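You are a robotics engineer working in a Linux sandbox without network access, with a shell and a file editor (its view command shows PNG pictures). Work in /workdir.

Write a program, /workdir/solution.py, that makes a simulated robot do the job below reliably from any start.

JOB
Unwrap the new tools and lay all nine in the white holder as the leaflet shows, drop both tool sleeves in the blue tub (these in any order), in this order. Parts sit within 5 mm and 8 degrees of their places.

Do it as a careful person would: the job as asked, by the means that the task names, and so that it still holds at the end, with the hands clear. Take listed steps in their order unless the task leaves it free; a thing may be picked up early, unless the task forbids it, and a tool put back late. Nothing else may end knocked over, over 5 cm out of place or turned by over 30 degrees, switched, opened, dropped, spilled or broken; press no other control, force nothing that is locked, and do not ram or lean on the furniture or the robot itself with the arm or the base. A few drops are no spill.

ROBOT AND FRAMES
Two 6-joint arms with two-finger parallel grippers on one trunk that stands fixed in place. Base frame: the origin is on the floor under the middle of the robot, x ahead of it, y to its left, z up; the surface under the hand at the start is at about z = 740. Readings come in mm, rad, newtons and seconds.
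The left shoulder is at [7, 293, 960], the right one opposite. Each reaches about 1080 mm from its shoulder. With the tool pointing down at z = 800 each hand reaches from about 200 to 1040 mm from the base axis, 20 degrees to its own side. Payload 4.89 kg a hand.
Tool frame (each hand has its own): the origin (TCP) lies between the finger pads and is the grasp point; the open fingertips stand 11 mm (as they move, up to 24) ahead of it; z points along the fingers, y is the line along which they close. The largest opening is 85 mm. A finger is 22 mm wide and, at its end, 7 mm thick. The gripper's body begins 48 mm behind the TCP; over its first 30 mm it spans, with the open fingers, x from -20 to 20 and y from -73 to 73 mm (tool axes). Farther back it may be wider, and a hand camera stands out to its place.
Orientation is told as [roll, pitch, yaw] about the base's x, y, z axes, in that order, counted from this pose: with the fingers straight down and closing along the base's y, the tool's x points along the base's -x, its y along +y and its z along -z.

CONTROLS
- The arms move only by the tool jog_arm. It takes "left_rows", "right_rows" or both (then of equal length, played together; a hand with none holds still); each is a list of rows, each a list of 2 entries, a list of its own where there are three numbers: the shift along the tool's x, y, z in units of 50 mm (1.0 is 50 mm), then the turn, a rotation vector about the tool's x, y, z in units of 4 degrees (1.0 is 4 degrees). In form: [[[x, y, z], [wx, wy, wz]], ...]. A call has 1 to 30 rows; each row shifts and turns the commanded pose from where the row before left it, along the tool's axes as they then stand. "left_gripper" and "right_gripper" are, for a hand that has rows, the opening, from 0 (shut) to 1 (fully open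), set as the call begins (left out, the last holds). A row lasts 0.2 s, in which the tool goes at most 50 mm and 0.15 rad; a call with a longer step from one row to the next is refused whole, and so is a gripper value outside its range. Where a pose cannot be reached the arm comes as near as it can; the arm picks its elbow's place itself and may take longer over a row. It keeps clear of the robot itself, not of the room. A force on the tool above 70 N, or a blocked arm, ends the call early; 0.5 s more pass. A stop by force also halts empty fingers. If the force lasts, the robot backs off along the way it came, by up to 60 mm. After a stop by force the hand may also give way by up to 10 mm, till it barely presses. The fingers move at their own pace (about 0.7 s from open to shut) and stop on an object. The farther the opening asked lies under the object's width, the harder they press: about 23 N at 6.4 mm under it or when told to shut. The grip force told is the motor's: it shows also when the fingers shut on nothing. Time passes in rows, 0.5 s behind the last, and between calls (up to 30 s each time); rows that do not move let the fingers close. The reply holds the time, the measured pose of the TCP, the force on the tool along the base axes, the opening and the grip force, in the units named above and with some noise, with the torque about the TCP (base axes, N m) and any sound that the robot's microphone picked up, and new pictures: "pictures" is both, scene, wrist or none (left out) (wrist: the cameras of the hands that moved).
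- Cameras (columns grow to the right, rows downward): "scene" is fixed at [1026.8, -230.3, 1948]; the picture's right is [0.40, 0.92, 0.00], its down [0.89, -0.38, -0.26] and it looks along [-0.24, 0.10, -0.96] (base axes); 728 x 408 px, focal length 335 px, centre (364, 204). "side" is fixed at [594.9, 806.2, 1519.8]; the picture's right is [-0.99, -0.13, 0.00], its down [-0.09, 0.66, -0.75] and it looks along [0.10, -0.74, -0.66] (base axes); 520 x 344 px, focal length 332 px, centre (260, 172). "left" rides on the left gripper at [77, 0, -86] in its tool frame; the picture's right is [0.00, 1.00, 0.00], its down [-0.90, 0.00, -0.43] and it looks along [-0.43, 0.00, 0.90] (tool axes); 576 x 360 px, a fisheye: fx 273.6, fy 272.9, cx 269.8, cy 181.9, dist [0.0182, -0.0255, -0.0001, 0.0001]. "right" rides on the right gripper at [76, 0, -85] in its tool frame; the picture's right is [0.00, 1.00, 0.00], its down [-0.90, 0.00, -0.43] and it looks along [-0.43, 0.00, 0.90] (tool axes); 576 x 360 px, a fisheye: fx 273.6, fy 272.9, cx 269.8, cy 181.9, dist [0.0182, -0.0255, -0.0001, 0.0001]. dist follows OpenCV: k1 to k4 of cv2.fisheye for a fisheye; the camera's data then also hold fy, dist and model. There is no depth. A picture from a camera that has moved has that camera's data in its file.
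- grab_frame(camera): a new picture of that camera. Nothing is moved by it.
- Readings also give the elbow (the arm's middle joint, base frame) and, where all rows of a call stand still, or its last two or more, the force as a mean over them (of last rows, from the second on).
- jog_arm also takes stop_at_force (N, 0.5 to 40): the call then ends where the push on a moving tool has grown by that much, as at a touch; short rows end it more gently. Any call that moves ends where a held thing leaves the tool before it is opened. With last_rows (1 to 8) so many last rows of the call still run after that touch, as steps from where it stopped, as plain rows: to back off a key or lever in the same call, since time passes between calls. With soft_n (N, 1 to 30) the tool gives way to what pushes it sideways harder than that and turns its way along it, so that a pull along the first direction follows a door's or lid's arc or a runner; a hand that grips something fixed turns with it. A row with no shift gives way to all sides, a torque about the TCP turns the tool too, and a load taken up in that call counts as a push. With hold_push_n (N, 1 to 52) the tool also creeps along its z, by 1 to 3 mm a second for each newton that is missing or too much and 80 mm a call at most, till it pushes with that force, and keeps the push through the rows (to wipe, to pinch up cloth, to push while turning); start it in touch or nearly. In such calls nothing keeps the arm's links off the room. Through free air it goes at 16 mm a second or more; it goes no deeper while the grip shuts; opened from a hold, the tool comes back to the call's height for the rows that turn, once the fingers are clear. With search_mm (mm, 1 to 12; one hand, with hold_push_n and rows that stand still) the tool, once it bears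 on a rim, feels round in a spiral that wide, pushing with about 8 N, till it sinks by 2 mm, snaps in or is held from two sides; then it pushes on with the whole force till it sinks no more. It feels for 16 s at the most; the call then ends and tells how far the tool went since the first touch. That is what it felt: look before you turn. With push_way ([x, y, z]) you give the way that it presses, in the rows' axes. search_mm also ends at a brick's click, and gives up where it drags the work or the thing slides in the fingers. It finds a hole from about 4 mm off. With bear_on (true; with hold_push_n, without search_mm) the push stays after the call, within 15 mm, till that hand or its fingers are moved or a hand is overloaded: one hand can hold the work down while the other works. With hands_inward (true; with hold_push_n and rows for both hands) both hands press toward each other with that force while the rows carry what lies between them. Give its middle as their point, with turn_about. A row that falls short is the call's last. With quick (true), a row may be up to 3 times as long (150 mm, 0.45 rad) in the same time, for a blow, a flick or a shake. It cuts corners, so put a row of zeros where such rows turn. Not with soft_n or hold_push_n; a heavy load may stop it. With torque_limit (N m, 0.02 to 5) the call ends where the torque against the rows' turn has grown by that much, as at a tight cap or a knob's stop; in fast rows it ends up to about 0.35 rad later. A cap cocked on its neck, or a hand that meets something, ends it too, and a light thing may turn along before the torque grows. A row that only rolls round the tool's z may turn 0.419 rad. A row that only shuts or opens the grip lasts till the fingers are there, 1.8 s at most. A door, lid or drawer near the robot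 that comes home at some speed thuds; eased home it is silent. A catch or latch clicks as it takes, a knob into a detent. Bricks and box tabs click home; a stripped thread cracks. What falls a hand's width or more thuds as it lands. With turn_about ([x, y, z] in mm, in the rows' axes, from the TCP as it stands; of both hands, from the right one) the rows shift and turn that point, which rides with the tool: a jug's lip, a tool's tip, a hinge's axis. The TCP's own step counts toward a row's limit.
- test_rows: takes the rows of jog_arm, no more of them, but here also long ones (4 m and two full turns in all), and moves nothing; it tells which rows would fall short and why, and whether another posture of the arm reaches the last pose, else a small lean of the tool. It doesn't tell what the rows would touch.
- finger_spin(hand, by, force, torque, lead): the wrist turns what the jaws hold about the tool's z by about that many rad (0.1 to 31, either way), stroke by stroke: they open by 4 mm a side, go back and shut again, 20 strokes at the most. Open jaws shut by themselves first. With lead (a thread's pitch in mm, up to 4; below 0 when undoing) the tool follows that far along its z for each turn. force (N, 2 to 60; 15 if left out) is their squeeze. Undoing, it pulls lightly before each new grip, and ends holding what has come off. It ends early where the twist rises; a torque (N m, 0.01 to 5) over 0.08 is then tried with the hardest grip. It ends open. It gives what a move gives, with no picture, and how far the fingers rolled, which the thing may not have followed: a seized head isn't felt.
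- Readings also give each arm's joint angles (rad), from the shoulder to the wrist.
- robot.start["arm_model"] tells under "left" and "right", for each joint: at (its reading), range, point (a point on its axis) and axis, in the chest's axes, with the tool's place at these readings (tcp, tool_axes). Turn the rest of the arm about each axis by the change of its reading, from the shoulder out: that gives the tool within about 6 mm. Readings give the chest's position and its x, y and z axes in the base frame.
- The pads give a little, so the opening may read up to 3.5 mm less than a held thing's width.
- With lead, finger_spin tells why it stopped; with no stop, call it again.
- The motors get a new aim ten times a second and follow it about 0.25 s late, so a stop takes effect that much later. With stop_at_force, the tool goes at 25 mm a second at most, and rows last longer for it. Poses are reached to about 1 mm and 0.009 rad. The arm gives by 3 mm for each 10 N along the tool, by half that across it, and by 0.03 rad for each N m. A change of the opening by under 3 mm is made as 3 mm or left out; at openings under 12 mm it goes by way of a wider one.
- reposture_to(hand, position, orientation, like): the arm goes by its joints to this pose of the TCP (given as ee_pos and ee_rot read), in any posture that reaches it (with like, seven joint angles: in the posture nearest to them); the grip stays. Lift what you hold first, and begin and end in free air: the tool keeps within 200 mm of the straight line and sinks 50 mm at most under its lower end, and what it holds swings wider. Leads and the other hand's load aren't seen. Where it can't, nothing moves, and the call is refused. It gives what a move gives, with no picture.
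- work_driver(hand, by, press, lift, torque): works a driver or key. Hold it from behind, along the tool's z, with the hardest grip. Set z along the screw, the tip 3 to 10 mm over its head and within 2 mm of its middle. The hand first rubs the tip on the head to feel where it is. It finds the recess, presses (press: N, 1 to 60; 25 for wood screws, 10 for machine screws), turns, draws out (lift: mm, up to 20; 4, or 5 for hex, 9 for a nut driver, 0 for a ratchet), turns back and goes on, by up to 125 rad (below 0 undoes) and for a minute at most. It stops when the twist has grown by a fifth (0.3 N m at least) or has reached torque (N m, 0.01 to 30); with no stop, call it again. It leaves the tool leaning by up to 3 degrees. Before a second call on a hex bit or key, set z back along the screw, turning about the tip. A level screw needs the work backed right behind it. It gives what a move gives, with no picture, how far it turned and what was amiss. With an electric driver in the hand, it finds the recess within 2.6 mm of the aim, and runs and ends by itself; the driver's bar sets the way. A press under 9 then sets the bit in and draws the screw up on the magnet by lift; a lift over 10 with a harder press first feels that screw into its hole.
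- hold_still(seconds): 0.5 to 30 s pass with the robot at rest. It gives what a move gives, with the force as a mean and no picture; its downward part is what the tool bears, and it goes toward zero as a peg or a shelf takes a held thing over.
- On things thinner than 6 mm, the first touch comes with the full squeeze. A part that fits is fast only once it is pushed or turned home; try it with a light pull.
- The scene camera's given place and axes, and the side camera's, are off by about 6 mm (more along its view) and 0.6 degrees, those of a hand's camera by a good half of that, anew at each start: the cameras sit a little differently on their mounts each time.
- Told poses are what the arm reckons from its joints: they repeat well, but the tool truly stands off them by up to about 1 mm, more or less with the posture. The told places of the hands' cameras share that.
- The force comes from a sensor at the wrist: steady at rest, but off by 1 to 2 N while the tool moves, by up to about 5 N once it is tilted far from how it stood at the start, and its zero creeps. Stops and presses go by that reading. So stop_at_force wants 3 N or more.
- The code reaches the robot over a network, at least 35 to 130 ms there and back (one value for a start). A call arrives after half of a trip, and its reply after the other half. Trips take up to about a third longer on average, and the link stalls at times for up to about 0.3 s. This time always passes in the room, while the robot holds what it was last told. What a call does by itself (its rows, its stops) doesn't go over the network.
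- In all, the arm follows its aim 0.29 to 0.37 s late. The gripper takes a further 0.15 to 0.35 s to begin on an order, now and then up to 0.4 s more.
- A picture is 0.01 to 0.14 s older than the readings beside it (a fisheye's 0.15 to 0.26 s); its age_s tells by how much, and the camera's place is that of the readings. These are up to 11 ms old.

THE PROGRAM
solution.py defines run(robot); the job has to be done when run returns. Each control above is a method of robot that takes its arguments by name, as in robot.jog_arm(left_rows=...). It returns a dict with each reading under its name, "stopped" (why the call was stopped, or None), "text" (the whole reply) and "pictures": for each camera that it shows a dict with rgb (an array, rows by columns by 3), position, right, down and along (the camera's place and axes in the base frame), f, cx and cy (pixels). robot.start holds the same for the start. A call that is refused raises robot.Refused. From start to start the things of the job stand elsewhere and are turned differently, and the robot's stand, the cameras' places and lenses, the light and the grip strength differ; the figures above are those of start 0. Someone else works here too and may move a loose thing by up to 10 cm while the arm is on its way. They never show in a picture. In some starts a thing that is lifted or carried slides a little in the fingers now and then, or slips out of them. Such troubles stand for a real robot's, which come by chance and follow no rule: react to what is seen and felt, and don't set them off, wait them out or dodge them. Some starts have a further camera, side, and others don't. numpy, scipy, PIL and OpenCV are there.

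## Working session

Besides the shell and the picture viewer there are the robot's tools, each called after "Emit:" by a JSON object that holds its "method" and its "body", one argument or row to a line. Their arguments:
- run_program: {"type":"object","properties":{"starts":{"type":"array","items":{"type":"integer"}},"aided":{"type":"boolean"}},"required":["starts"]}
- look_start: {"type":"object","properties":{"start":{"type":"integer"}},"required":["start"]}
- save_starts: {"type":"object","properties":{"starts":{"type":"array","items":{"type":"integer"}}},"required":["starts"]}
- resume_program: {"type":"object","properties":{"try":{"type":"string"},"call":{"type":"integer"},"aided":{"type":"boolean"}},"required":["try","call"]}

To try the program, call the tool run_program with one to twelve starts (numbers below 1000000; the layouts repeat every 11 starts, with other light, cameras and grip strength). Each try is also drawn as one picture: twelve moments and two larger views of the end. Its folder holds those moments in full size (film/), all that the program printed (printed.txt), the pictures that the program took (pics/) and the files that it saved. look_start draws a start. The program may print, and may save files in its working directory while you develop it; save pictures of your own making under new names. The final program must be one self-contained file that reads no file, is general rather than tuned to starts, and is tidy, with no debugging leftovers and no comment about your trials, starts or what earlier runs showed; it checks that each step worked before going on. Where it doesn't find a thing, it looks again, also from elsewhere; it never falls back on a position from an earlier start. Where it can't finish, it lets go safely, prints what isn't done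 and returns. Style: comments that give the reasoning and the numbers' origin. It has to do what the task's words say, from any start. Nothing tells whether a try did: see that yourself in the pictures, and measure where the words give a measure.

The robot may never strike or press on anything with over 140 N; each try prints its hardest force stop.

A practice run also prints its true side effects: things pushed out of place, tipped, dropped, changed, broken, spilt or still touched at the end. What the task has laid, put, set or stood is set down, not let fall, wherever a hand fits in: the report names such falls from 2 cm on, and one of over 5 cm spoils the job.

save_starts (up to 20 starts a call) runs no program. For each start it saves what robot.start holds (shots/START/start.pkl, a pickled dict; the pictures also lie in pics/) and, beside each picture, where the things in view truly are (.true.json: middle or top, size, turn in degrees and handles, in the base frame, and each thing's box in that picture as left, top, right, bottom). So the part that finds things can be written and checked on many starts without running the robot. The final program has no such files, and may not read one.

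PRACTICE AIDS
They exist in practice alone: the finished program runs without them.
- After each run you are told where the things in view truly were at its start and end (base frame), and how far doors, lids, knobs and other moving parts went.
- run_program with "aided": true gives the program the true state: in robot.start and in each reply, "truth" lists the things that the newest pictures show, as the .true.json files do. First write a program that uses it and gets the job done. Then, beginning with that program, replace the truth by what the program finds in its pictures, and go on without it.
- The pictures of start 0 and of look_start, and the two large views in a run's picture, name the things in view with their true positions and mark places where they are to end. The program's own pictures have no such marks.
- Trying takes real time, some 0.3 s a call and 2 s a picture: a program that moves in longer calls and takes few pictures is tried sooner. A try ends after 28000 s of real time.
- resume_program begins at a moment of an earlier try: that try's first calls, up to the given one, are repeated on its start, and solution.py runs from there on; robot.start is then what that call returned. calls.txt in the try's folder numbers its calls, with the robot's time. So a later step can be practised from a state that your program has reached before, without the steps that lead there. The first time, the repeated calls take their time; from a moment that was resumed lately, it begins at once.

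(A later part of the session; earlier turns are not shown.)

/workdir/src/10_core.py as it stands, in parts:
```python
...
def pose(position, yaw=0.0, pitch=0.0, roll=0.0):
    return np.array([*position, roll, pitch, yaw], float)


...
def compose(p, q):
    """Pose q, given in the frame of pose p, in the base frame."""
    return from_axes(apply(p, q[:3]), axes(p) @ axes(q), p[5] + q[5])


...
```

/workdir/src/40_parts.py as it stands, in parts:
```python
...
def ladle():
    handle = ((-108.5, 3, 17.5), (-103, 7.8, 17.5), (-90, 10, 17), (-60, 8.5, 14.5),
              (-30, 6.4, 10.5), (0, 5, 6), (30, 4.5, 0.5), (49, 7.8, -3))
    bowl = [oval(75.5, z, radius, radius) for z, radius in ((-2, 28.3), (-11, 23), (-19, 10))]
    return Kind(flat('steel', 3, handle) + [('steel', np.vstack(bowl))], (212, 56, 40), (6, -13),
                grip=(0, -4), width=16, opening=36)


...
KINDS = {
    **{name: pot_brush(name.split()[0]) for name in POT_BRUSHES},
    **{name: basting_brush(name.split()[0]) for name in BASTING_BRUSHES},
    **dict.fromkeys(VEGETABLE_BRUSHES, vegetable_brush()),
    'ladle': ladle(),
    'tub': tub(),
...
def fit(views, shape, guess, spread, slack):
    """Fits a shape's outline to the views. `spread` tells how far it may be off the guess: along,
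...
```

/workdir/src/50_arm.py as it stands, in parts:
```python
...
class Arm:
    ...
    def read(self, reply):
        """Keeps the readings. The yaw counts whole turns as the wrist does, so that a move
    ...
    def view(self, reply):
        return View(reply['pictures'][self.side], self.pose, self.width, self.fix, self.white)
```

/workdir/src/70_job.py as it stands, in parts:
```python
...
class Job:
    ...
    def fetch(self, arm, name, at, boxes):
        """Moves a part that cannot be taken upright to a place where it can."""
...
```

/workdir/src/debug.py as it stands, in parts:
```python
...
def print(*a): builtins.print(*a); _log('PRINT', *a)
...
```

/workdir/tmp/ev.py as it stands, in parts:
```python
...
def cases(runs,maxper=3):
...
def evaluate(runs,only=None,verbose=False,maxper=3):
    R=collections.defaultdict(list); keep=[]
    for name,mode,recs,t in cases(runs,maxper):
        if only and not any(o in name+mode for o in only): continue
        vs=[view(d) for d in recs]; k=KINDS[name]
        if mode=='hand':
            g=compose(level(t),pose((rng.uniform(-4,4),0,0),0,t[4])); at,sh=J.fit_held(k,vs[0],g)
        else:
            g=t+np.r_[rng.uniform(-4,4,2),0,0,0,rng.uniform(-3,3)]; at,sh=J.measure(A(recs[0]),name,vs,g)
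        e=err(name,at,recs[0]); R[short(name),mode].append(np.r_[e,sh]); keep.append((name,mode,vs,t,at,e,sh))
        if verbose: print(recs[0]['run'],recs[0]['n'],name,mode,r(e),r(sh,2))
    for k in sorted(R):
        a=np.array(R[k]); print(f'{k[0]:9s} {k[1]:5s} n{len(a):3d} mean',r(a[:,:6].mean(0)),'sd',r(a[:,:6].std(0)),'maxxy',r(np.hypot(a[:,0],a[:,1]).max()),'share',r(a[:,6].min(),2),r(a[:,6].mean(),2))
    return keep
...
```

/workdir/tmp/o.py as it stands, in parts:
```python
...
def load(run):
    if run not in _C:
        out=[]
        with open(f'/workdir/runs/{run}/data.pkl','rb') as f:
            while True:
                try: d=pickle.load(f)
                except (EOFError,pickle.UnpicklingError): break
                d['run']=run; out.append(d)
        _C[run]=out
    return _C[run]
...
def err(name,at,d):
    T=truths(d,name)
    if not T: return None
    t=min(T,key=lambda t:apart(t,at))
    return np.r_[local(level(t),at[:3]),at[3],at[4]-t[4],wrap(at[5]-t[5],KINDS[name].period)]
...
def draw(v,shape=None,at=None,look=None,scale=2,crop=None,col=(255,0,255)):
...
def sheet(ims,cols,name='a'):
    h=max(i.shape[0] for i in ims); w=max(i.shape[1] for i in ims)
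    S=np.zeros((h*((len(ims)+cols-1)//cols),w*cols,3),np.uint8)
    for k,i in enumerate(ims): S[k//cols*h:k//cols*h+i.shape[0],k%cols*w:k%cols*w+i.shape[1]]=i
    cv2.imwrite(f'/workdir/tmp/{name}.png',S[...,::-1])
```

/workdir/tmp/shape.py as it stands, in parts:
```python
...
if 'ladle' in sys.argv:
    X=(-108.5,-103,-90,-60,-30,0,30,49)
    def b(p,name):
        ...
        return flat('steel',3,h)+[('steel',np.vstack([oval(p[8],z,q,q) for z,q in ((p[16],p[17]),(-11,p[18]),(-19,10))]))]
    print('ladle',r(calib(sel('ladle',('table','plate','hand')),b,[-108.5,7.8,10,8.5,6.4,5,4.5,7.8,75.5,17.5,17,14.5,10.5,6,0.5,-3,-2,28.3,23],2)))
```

```bash
cd /workdir && cp solution.py /tmp/sol_014.py && cat > solution.py <<'E'
def run(robot):
    s = robot.start
    print(s['right_ee_pos'], s['right_ft_force'], s['right_width'], s['right_joint angles'])
    r = robot.hold_still(seconds=0.5)
    print(r['right_ft_force'], r['right_moment'])
    robot.grab_frame(camera='right'); robot.grab_frame(camera='scene')
    for i in range(6):
        r = robot.jog_arm(right_rows=[[[0.2, -0.08, 0], [0, 0, 0]]])
        print(r['right_ee_pos'], r['right_ft_force'], r['right_width'], r['stopped'])
        if r['stopped']: break
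    robot.grab_frame(camera='right'); robot.grab_frame(camera='scene')
E
grep -h "in_hand" runs/014_start*/log.txt | python3 -c "
import sys,re,json
import numpy as np
for l in sys.stdin:
    a=[json.loads(x) for x in re.findall(r'\[[^\]]*\]',l)]
    if len(a)==3 and (abs(a[0][0]-a[1][0])>2.5 or abs(a[2][2])>3 or abs(a[2][3])>4 or abs(a[2][0])>3.5): print(l[:7],a[0][:3:2],a[1][:3:2],a[2])
" | head -20; cat runs/014_start*/log.txt | grep -c in_hand; grep -h "> lay" runs/014_start*/log.txt | awk '{print $NF}' | sort | uniq -c | tr '\n' ' '
```

```text
 323.8  [-0.0, -20.6] [7.1, -18.3] [6.0, 0.2, -0.1, 6.0, 0.3]
 354.3  [18.0, -20.4] [21.2, -21.3] [2.3, -0.6, -1.2, -1.0, -1.3]
 594.7  [0.0, -20.2] [4.8, -20.0] [5.3, 0.5, 3.0, 1.0, -0.2]
 325.5  [0.0, -20.3] [6.9, -17.9] [7.3, 0.9, 0.1, 5.7, -0.6]
 322.6  [0.0, -21.6] [4.7, -19.8] [3.4, -0.1, -0.5, 2.0, 0.4]
 347.1  [0.0, -20.9] [4.3, -20.6] [1.6, -0.3, 2.7, 0.4, -0.3]
 242.3  [0.0, -13.5] [-1.2, -14.8] [-1.6, 0.3, -3.1, 0.4, 0.4]
 277.8  [0.0, -20.6] [5.6, -18.7] [4.9, -0.2, -0.1, 5.8, 0.6]
 582.0  [-0.0, -21.6] [-0.9, -21.6] [3.9, -0.5, 0.8, 0.6, -0.2]
 314.4  [0.0, -20.5] [5.1, -19.5] [2.3, -0.8, -0.7, 3.3, 0.2]
 409.7  [-0.0, -18.5] [-2.7, -16.9] [-1.6, -1.0, 0.7, 0.7, -0.6]
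 271.8  [0.0, -21.1] [6.1, -19.2] [5.8, 1.3, 0.1, 2.6, -1.2]
 509.1  [0.0, -21.1] [3.8, -20.4] [2.2, 0.8, 1.6, 2.5, -1.3]
 284.0  [0.0, -13.2] [-0.4, -13.1] [0.1, -0.7, -1.2, 4.2, 0.0]
 319.5  [0.0, -20.4] [6.8, -18.7] [6.5, 0.0, -1.3, 1.5, -1.1]
 341.7  [0.0, -20.3] [3.8, -20.1] [1.0, 0.5, 1.7, 1.4, -0.4]
 375.1  [18.0, -20.0] [26.9, -21.2] [2.6, 0.2, -0.4, 2.8, 0.3]
 314.8  [0.0, -21.8] [4.1, -19.6] [4.3, -1.0, -0.1, 5.9, 0.4]
 352.3  [18.0, -19.9] [20.6, -21.1] [1.5, -0.5, -2.3, -0.3, 0.2]
 283.2  [0.0, -20.9] [4.8, -19.0] [5.5, 0.5, -0.1, 3.1, -0.9]
105
    198 0     103 1      21 2       1 3       1 4       1 5       1 6 
```

Emit:
{"method": "resume_program", "body": {
  "try": "014_start25",
  "call": 433,
  "aided": true
}}

```text
start 25: the program ran to its end; ended at 689 s after 11 calls; force stops 1, the hardest at 89 N; side effects: row sleeve is still touched; picture: runs/015_start25/film.png
truly, at the start (base frame, mm): blue-handled pot brush middle [673.0, 591.0, 754.0], turned 88.0 degrees; green-handled pot brush middle [786.0, 546.0, 754.0], turned 84.0 degrees; orange-handled pot brush middle [917.0, 496.0, 754.0], turned 85.0 degrees; gravy ladle middle [663.0, -293.0, 746.0], turned 90.0 degrees; cream basting brush middle [902.0, -433.0, 746.0], turned 8.0 degrees; red basting brush middle [827.0, -249.0, 746.0], turned 87.0 degrees; teal vegetable brush middle [930.0, -197.0, 752.0], turned -174.0 degrees; teal vegetable brush middle [1024.0, -260.0, 752.0], turned 102.0 degrees; teal vegetable brush middle [1056.0, -389.0, 752.0], turned -134.0 degrees; tool sleeve middle [663.0, -305.0, 746.0]; blue tub middle [1039.0, -9.0, 777.0], turned -100.0 degrees; tool sleeve middle [763.0, -275.0, 745.0]
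truly, at the end (base frame, mm): blue-handled pot brush middle [759.0, 265.0, 766.0], turned 1.0 degrees; green-handled pot brush middle [759.0, 169.0, 766.0], turned 0.0 degrees; orange-handled pot brush middle [758.0, 361.0, 766.0], turned 0.0 degrees; gravy ladle middle [745.0, 84.0, 771.0], turned 0.0 degrees; cream basting brush middle [782.0, -44.0, 763.0], turned 0.0 degrees; red basting brush middle [781.0, 17.0, 763.0], turned 0.0 degrees; teal vegetable brush middle [843.0, -109.0, 762.0], turned 180.0 degrees; teal vegetable brush middle [754.0, -109.0, 762.0], turned -179.0 degrees; teal vegetable brush middle [665.0, -108.0, 762.0], turned 180.0 degrees; tool sleeve middle [1037.0, -6.0, 757.0]; blue tub middle [1039.0, -9.0, 777.0], turned -100.0 degrees; tool sleeve middle [779.0, -289.0, 902.0]; tea towel middle [941.0, -568.0, 760.0], its own corners [[1054.0, -643.0, 769.0], [1054.0, -494.0, 745.0], [840.0, -494.0, 745.0], [832.0, -639.0, 764.0]], 25% lying open; white towel tub middle [943.0, -570.0, 765.0], turned -90.0 degrees
[764.6, -277.4, 914.0] [0.0, 0.7, -0.5] 1.6 [0.014, 0.614, 0.0, 1.353, 1.963, 1.573, -1.552]
[-0.1, 0.6, -0.3] [-0.08, -0.02, -0.05]
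[768.3, -288.5, 913.4] [-0.4, -2.2, -0.7] 1.6 None
[768.4, -297.3, 912.6] [-10.2, 0.7, -0.2] 1.6 None
[768.7, -302.2, 911.9] [-22.4, 11.6, 1.1] 1.6 None
[769.0, -303.8, 912.0] [-31.3, 32.4, 0.6] 2.4 None
[769.8, -305.0, 911.9] [-42.0, 55.1, 2.1] 4.0 None
[769.4, -305.5, 911.4] [-5.7, 5.5, 1.1] 2.8 stopped in row 1 (right hand): the force on the tool passed its limit at 89 N (the readings are from after the stop); the commanded pose is now the measured one
```

```bash
cd /workdir && cp /tmp/sol_014.py solution.py; ls runs/015_start25/pics | tail -8 | tr '\n' ' '; python3 - <<'E'
import glob,cv2,numpy as np
f=sorted(glob.glob('/workdir/runs/015_start25/pics/*_right.png'))[-2:]; g=sorted(glob.glob('/workdir/runs/015_start25/pics/*_scene.png'))[-1]
S=np.zeros((408,576*2+728,3),np.uint8)
for i,p in enumerate(f): S[:360,i*576:i*576+576]=cv2.imread(p)
S[:,1152:]=cv2.imread(g); cv2.imwrite('/workdir/tmp/a.png',S)
E
```

```text
483_right.json 483_right.png 484_scene.json 484_scene.png 491_right.json 491_right.png 492_scene.json 492_scene.png 
```

View /workdir/tmp/a.png

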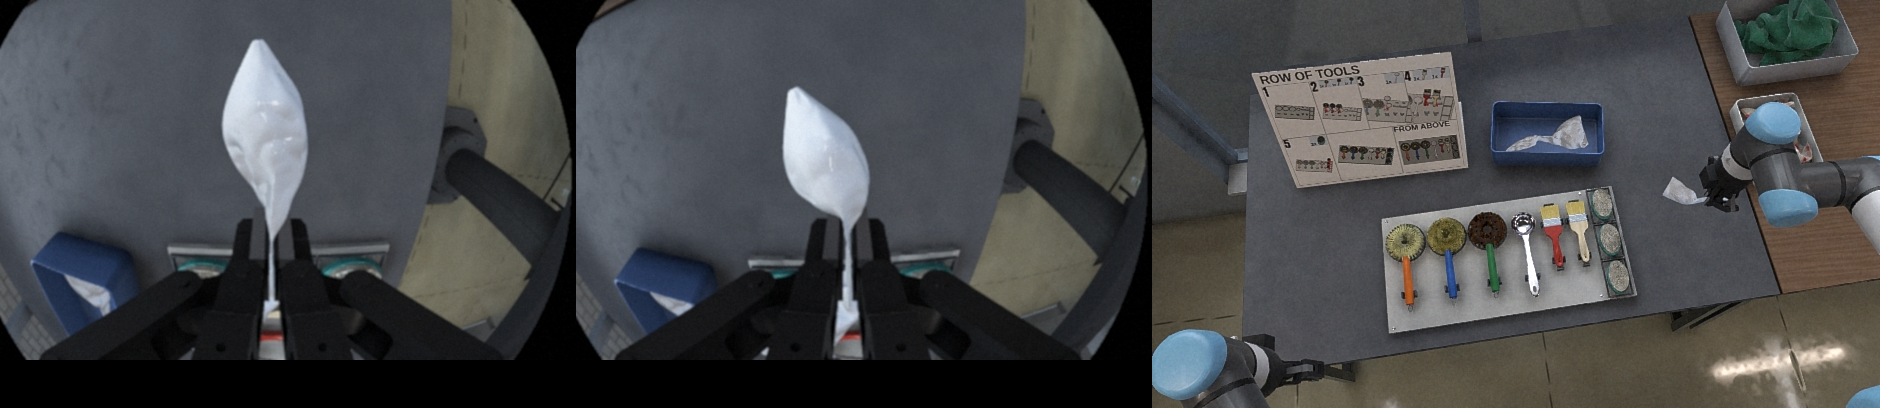

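```bash
cd /workdir
python3 tmp/ev.py 014 | grep -v -E "long|short"; python3 - <<'E'
exec(open('/workdir/tmp/ev.py').read().split("if __name__")[0])
ims=[];n=0
for name,mode,recs,t in cases(['014_start22','014_start26'],1):
    if name=='ladle':
        v=view(recs[0]); ims.append(draw(v,KINDS[name].shape,t,scale=2,crop=(260,720))); print(mode,r(t))
sheet(ims,6)
E
```

```text
table [610.9, -513.3, 745.4, 0.0, -13.0, 90.0]
hand [700.9, -117.3, 801.4, 0.0, -5.0, -1.0]
plate [696.9, -117.3, 770.4, 0.0, 0.0, 0.0]
table [510.7, -408.9, 744.9, 0.0, -13.0, 90.0]
hand [597.7, 30.1, 800.9, 0.0, -3.0, 0.0]
plate [593.7, 31.1, 769.9, 0.0, 0.0, 0.0]
```

View /workdir/tmp/a.png

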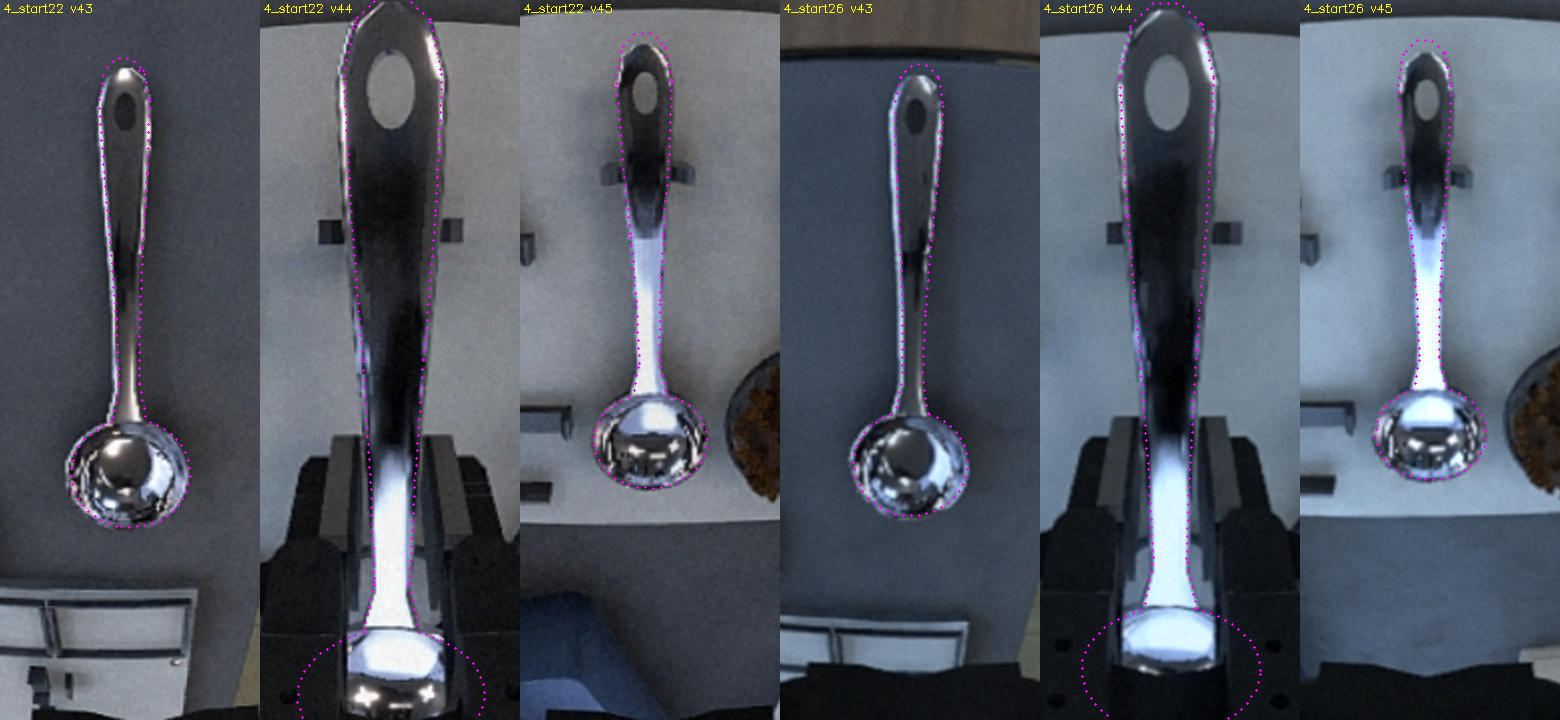

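```bash
cd /workdir && sed -i 's/^    if run not in _C:$/    if run not in _C:\n        _C.clear()/' tmp/o.py && sed -i 's/keep.append((name,mode,vs,t,at,e,sh))/keep.append((name,mode,recs[0]["run"],recs[0]["n"],t,at,e,sh))/' tmp/ev.py && sed -i "s/sel('ladle',('table','plate','hand')),b,\[-108.5,7.8,10,8.5,6.4,5,4.5,7.8/sel('ladle',('table','plate')),b,[-105,7,10.5,9.3,7.2,5.8,5.3,8.3/; s/X=(-108.5,-103,/X=(-108.5,-100,/" tmp/shape.py && time python3 tmp/shape.py 014 1 ladle
```

```text
cost 152.8
ladle [-103.7, 6.8, 10.1, 9.6, 7.0, 5.0, 5.3, 9.0, 75.4, 18.9, 19.7, 14.2, 12.0, 5.8, 1.0, -2.9, -1.1, 29.4, 23.0]
real	0m11.770s
user	0m13.761s
sys	0m0.260s
```

```bash
cd /workdir && python3 - <<'E'
def rep(a,b):
    global s
    assert a in s, a
    s=s.replace(a,b)
p='src/40_parts.py'; s=open(p).read()
rep("""    handle = ((-108.5, 3, 17.5), (-103, 7.8, 17.5), (-90, 10, 17), (-60, 8.5, 14.5),
              (-30, 6.4, 10.5), (0, 5, 6), (30, 4.5, 0.5), (49, 7.8, -3))""","""    handle = ((-104, 3, 18.5), (-100, 6.8, 18.5), (-90, 10.3, 18), (-60, 9.5, 15), (-30, 7, 11.5),
              (0, 5.3, 6), (30, 5.2, 1), (49, 8.7, -3))""")
rep("((-2, 28.3), (-11, 23), (-19, 10))","((-1, 29.2), (-11, 23), (-19, 10))")
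open(p,'w').write(s)
E
python3 tmp/ev.py 014 | grep -v -E "long|short"; python3 - <<'E'
exec(open('/workdir/tmp/ev.py').read().split("if __name__")[0])
k=KINDS['ladle']
for s in range(22,33):
  for name,mode,recs,t in cases([f'014_start{s}'],1):
    if name=='ladle' and mode=='hand':
        d=recs[0]; v=view(d); g=compose(d['tool'],pose((0,0,-21),0,-13)); out=[]
        for sp in ((8,.3,1,.3,1,.3),(8,.3,1,.3,8,.3),(8,.3,.3,.3,8,.3)):
            at,sh=fit([v],k.shape,g,sp,9); out.append((r(err(name,at,d)[[0,2]]),r(at[4]),r(sh,2)))
        print(s,'tilt',t[4],'guess',r(err(name,g,d)[[0,2]]),out)
E
```

```text
cream     hand  n 11 mean [0.4, 0.4, -0.1, -0.0, -0.1, -0.3] sd [0.6, 0.3, 0.3, 0.0, 0.3, 0.3] maxxy 1.5 share 0.77 0.92
cream     plate n 22 mean [-1.1, 0.7, 1.6, 0.1, 0.1, -0.5] sd [0.5, 0.3, 0.4, 0.1, 0.2, 0.4] maxxy 2.7 share 0.82 0.91
cream     table n 11 mean [0.1, 0.2, 0.0, 0.0, -0.0, -0.1] sd [0.6, 0.4, 0.0, 0.0, 0.0, 0.3] maxxy 1.2 share 0.73 0.88
ladle     hand  n 18 mean [-0.8, 0.3, 0.5, -0.1, 0.5, -0.3] sd [2.0, 0.2, 0.5, 0.1, 0.6, 0.3] maxxy 5.2 share 0.45 0.6
ladle     plate n 28 mean [-0.0, 0.3, 0.5, 0.1, 0.1, -0.5] sd [0.7, 0.3, 0.4, 0.1, 0.3, 0.2] maxxy 1.9 share 0.66 0.77
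ladle     table n 11 mean [-0.5, -1.2, 0.0, 0.0, 0.0, -0.3] sd [0.3, 0.3, 0.0, 0.0, 0.0, 0.4] maxxy 1.8 share 0.72 0.83
pot       hand  n 33 mean [-0.5, 0.0, -0.4, 0.0, -0.1, 0.0] sd [0.3, 0.3, 0.5, 0.0, 0.4, 0.2] maxxy 1.2 share 0.78 0.94
pot       plate n 66 mean [-0.0, -0.1, 1.8, -0.1, 0.2, 0.0] sd [0.4, 0.4, 0.4, 0.0, 0.1, 0.3] maxxy 1.1 share 0.88 0.96
pot       table n 35 mean [-0.5, 0.2, 0.1, 0.0, 0.0, 0.2] sd [0.4, 0.5, 0.0, 0.0, 0.0, 0.3] maxxy 1.8 share 0.6 0.94
red       hand  n 10 mean [2.0, 0.3, -0.7, -0.0, -0.5, -0.3] sd [0.6, 0.3, 0.3, 0.0, 0.4, 0.3] maxxy 3.8 share 0.89 0.94
red       plate n 23 mean [0.1, 0.4, 1.8, 0.0, 22.8, -0.3] sd [0.6, 0.3, 0.4, 0.1, 56.6, 0.2] maxxy 1.6 share 0.74 0.91
red       table n 14 mean [0.2, 0.1, -1.4, -0.0, 22.5, -0.3] sd [0.5, 0.7, 3.5, 0.0, 55.3, 0.3] maxxy 1.7 share 0.5 0.88
tub       table n 33 mean [1.3, -0.4, 0.5, -0.1, 0.0, -0.3] sd [1.8, 0.9, 0.2, 0.1, 0.1, 0.3] maxxy 4.5 share 0.93 0.96
vegetable hand  n 33 mean [-0.1, -0.1, 0.6, -0.0, 0.1, -0.0] sd [0.4, 0.3, 0.7, 0.0, 0.4, 0.0] maxxy 0.9 share 0.35 0.5
vegetable plate n 66 mean [-0.2, -0.0, -1.1, -0.0, 0.4, -0.7] sd [0.8, 0.3, 0.4, 0.2, 0.6, 0.4] maxxy 1.5 share 0.75 0.87
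vegetable table n 44 mean [-0.1, -0.1, -0.0, -0.0, 0.0, -0.5] sd [0.5, 0.5, 0.0, 0.0, 0.0, 0.4] maxxy 1.3 share 0.79 0.97
22 tilt -5.0 guess [-2.4, -0.6] [([0.2, -0.7], -0.2, 0.61), ([0.2, -0.7], -0.4, 0.62), ([0.1, -0.6], -0.3, 0.63)]
23 tilt -4.0 guess [-0.6, -0.3] [([0.1, -0.3], 0.6, 0.67), ([0.6, -0.5], 1.1, 0.67), ([0.3, -0.4], 1.0, 0.65)]
24 tilt -1.0 guess [0.6, 0.8] [([-0.1, 0.4], -0.5, 0.64), ([-1.1, 0.9], -2.3, 0.58), ([-1.5, 0.8], -2.0, 0.58)]
25 tilt -5.0 guess [-2.2, -0.1] [([0.8, -0.4], -0.7, 0.73), ([1.2, 0.1], -1.6, 0.67), ([1.2, -0.0], -1.6, 0.68)]
26 tilt -3.0 guess [-1.7, 0.0] [([-1.2, -0.7], -0.5, 0.7), ([-3.0, 0.1], -4.3, 0.63), ([-3.0, 0.0], -4.1, 0.63)]
27 tilt -2.0 guess [0.4, 0.4] [([0.5, -0.0], -0.3, 0.63), ([2.6, 0.4], -1.8, 0.67), ([3.0, 0.4], -1.9, 0.67)]
28 tilt -1.0 guess [0.8, -0.2] [([-5.4, -0.0], 0.0, 0.6), ([-1.1, -0.1], -1.1, 0.56), ([-1.6, -0.2], -0.4, 0.5)]
29 tilt -4.0 guess [0.2, 0.7] [([-0.3, 0.8], 0.1, 0.72), ([-0.4, 0.7], 0.4, 0.74), ([-0.6, 0.7], 0.7, 0.74)]
30 tilt -2.0 guess [1.5, 0.0] [([0.1, 0.0], -0.4, 0.73), ([0.5, 0.2], -1.6, 0.77), ([0.2, 0.0], -0.9, 0.73)]
31 tilt -4.0 guess [-4.1, 0.1] [([0.1, -0.4], -0.4, 0.55), ([-1.8, 0.2], -3.7, 0.51), ([-2.1, 0.2], -3.5, 0.5)]
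32 tilt -2.0 guess [1.3, 0.1] [([-0.5, 0.1], -0.0, 0.57), ([-2.2, 0.1], 1.6, 0.55), ([0.5, 0.1], -0.3, 0.57)]
```

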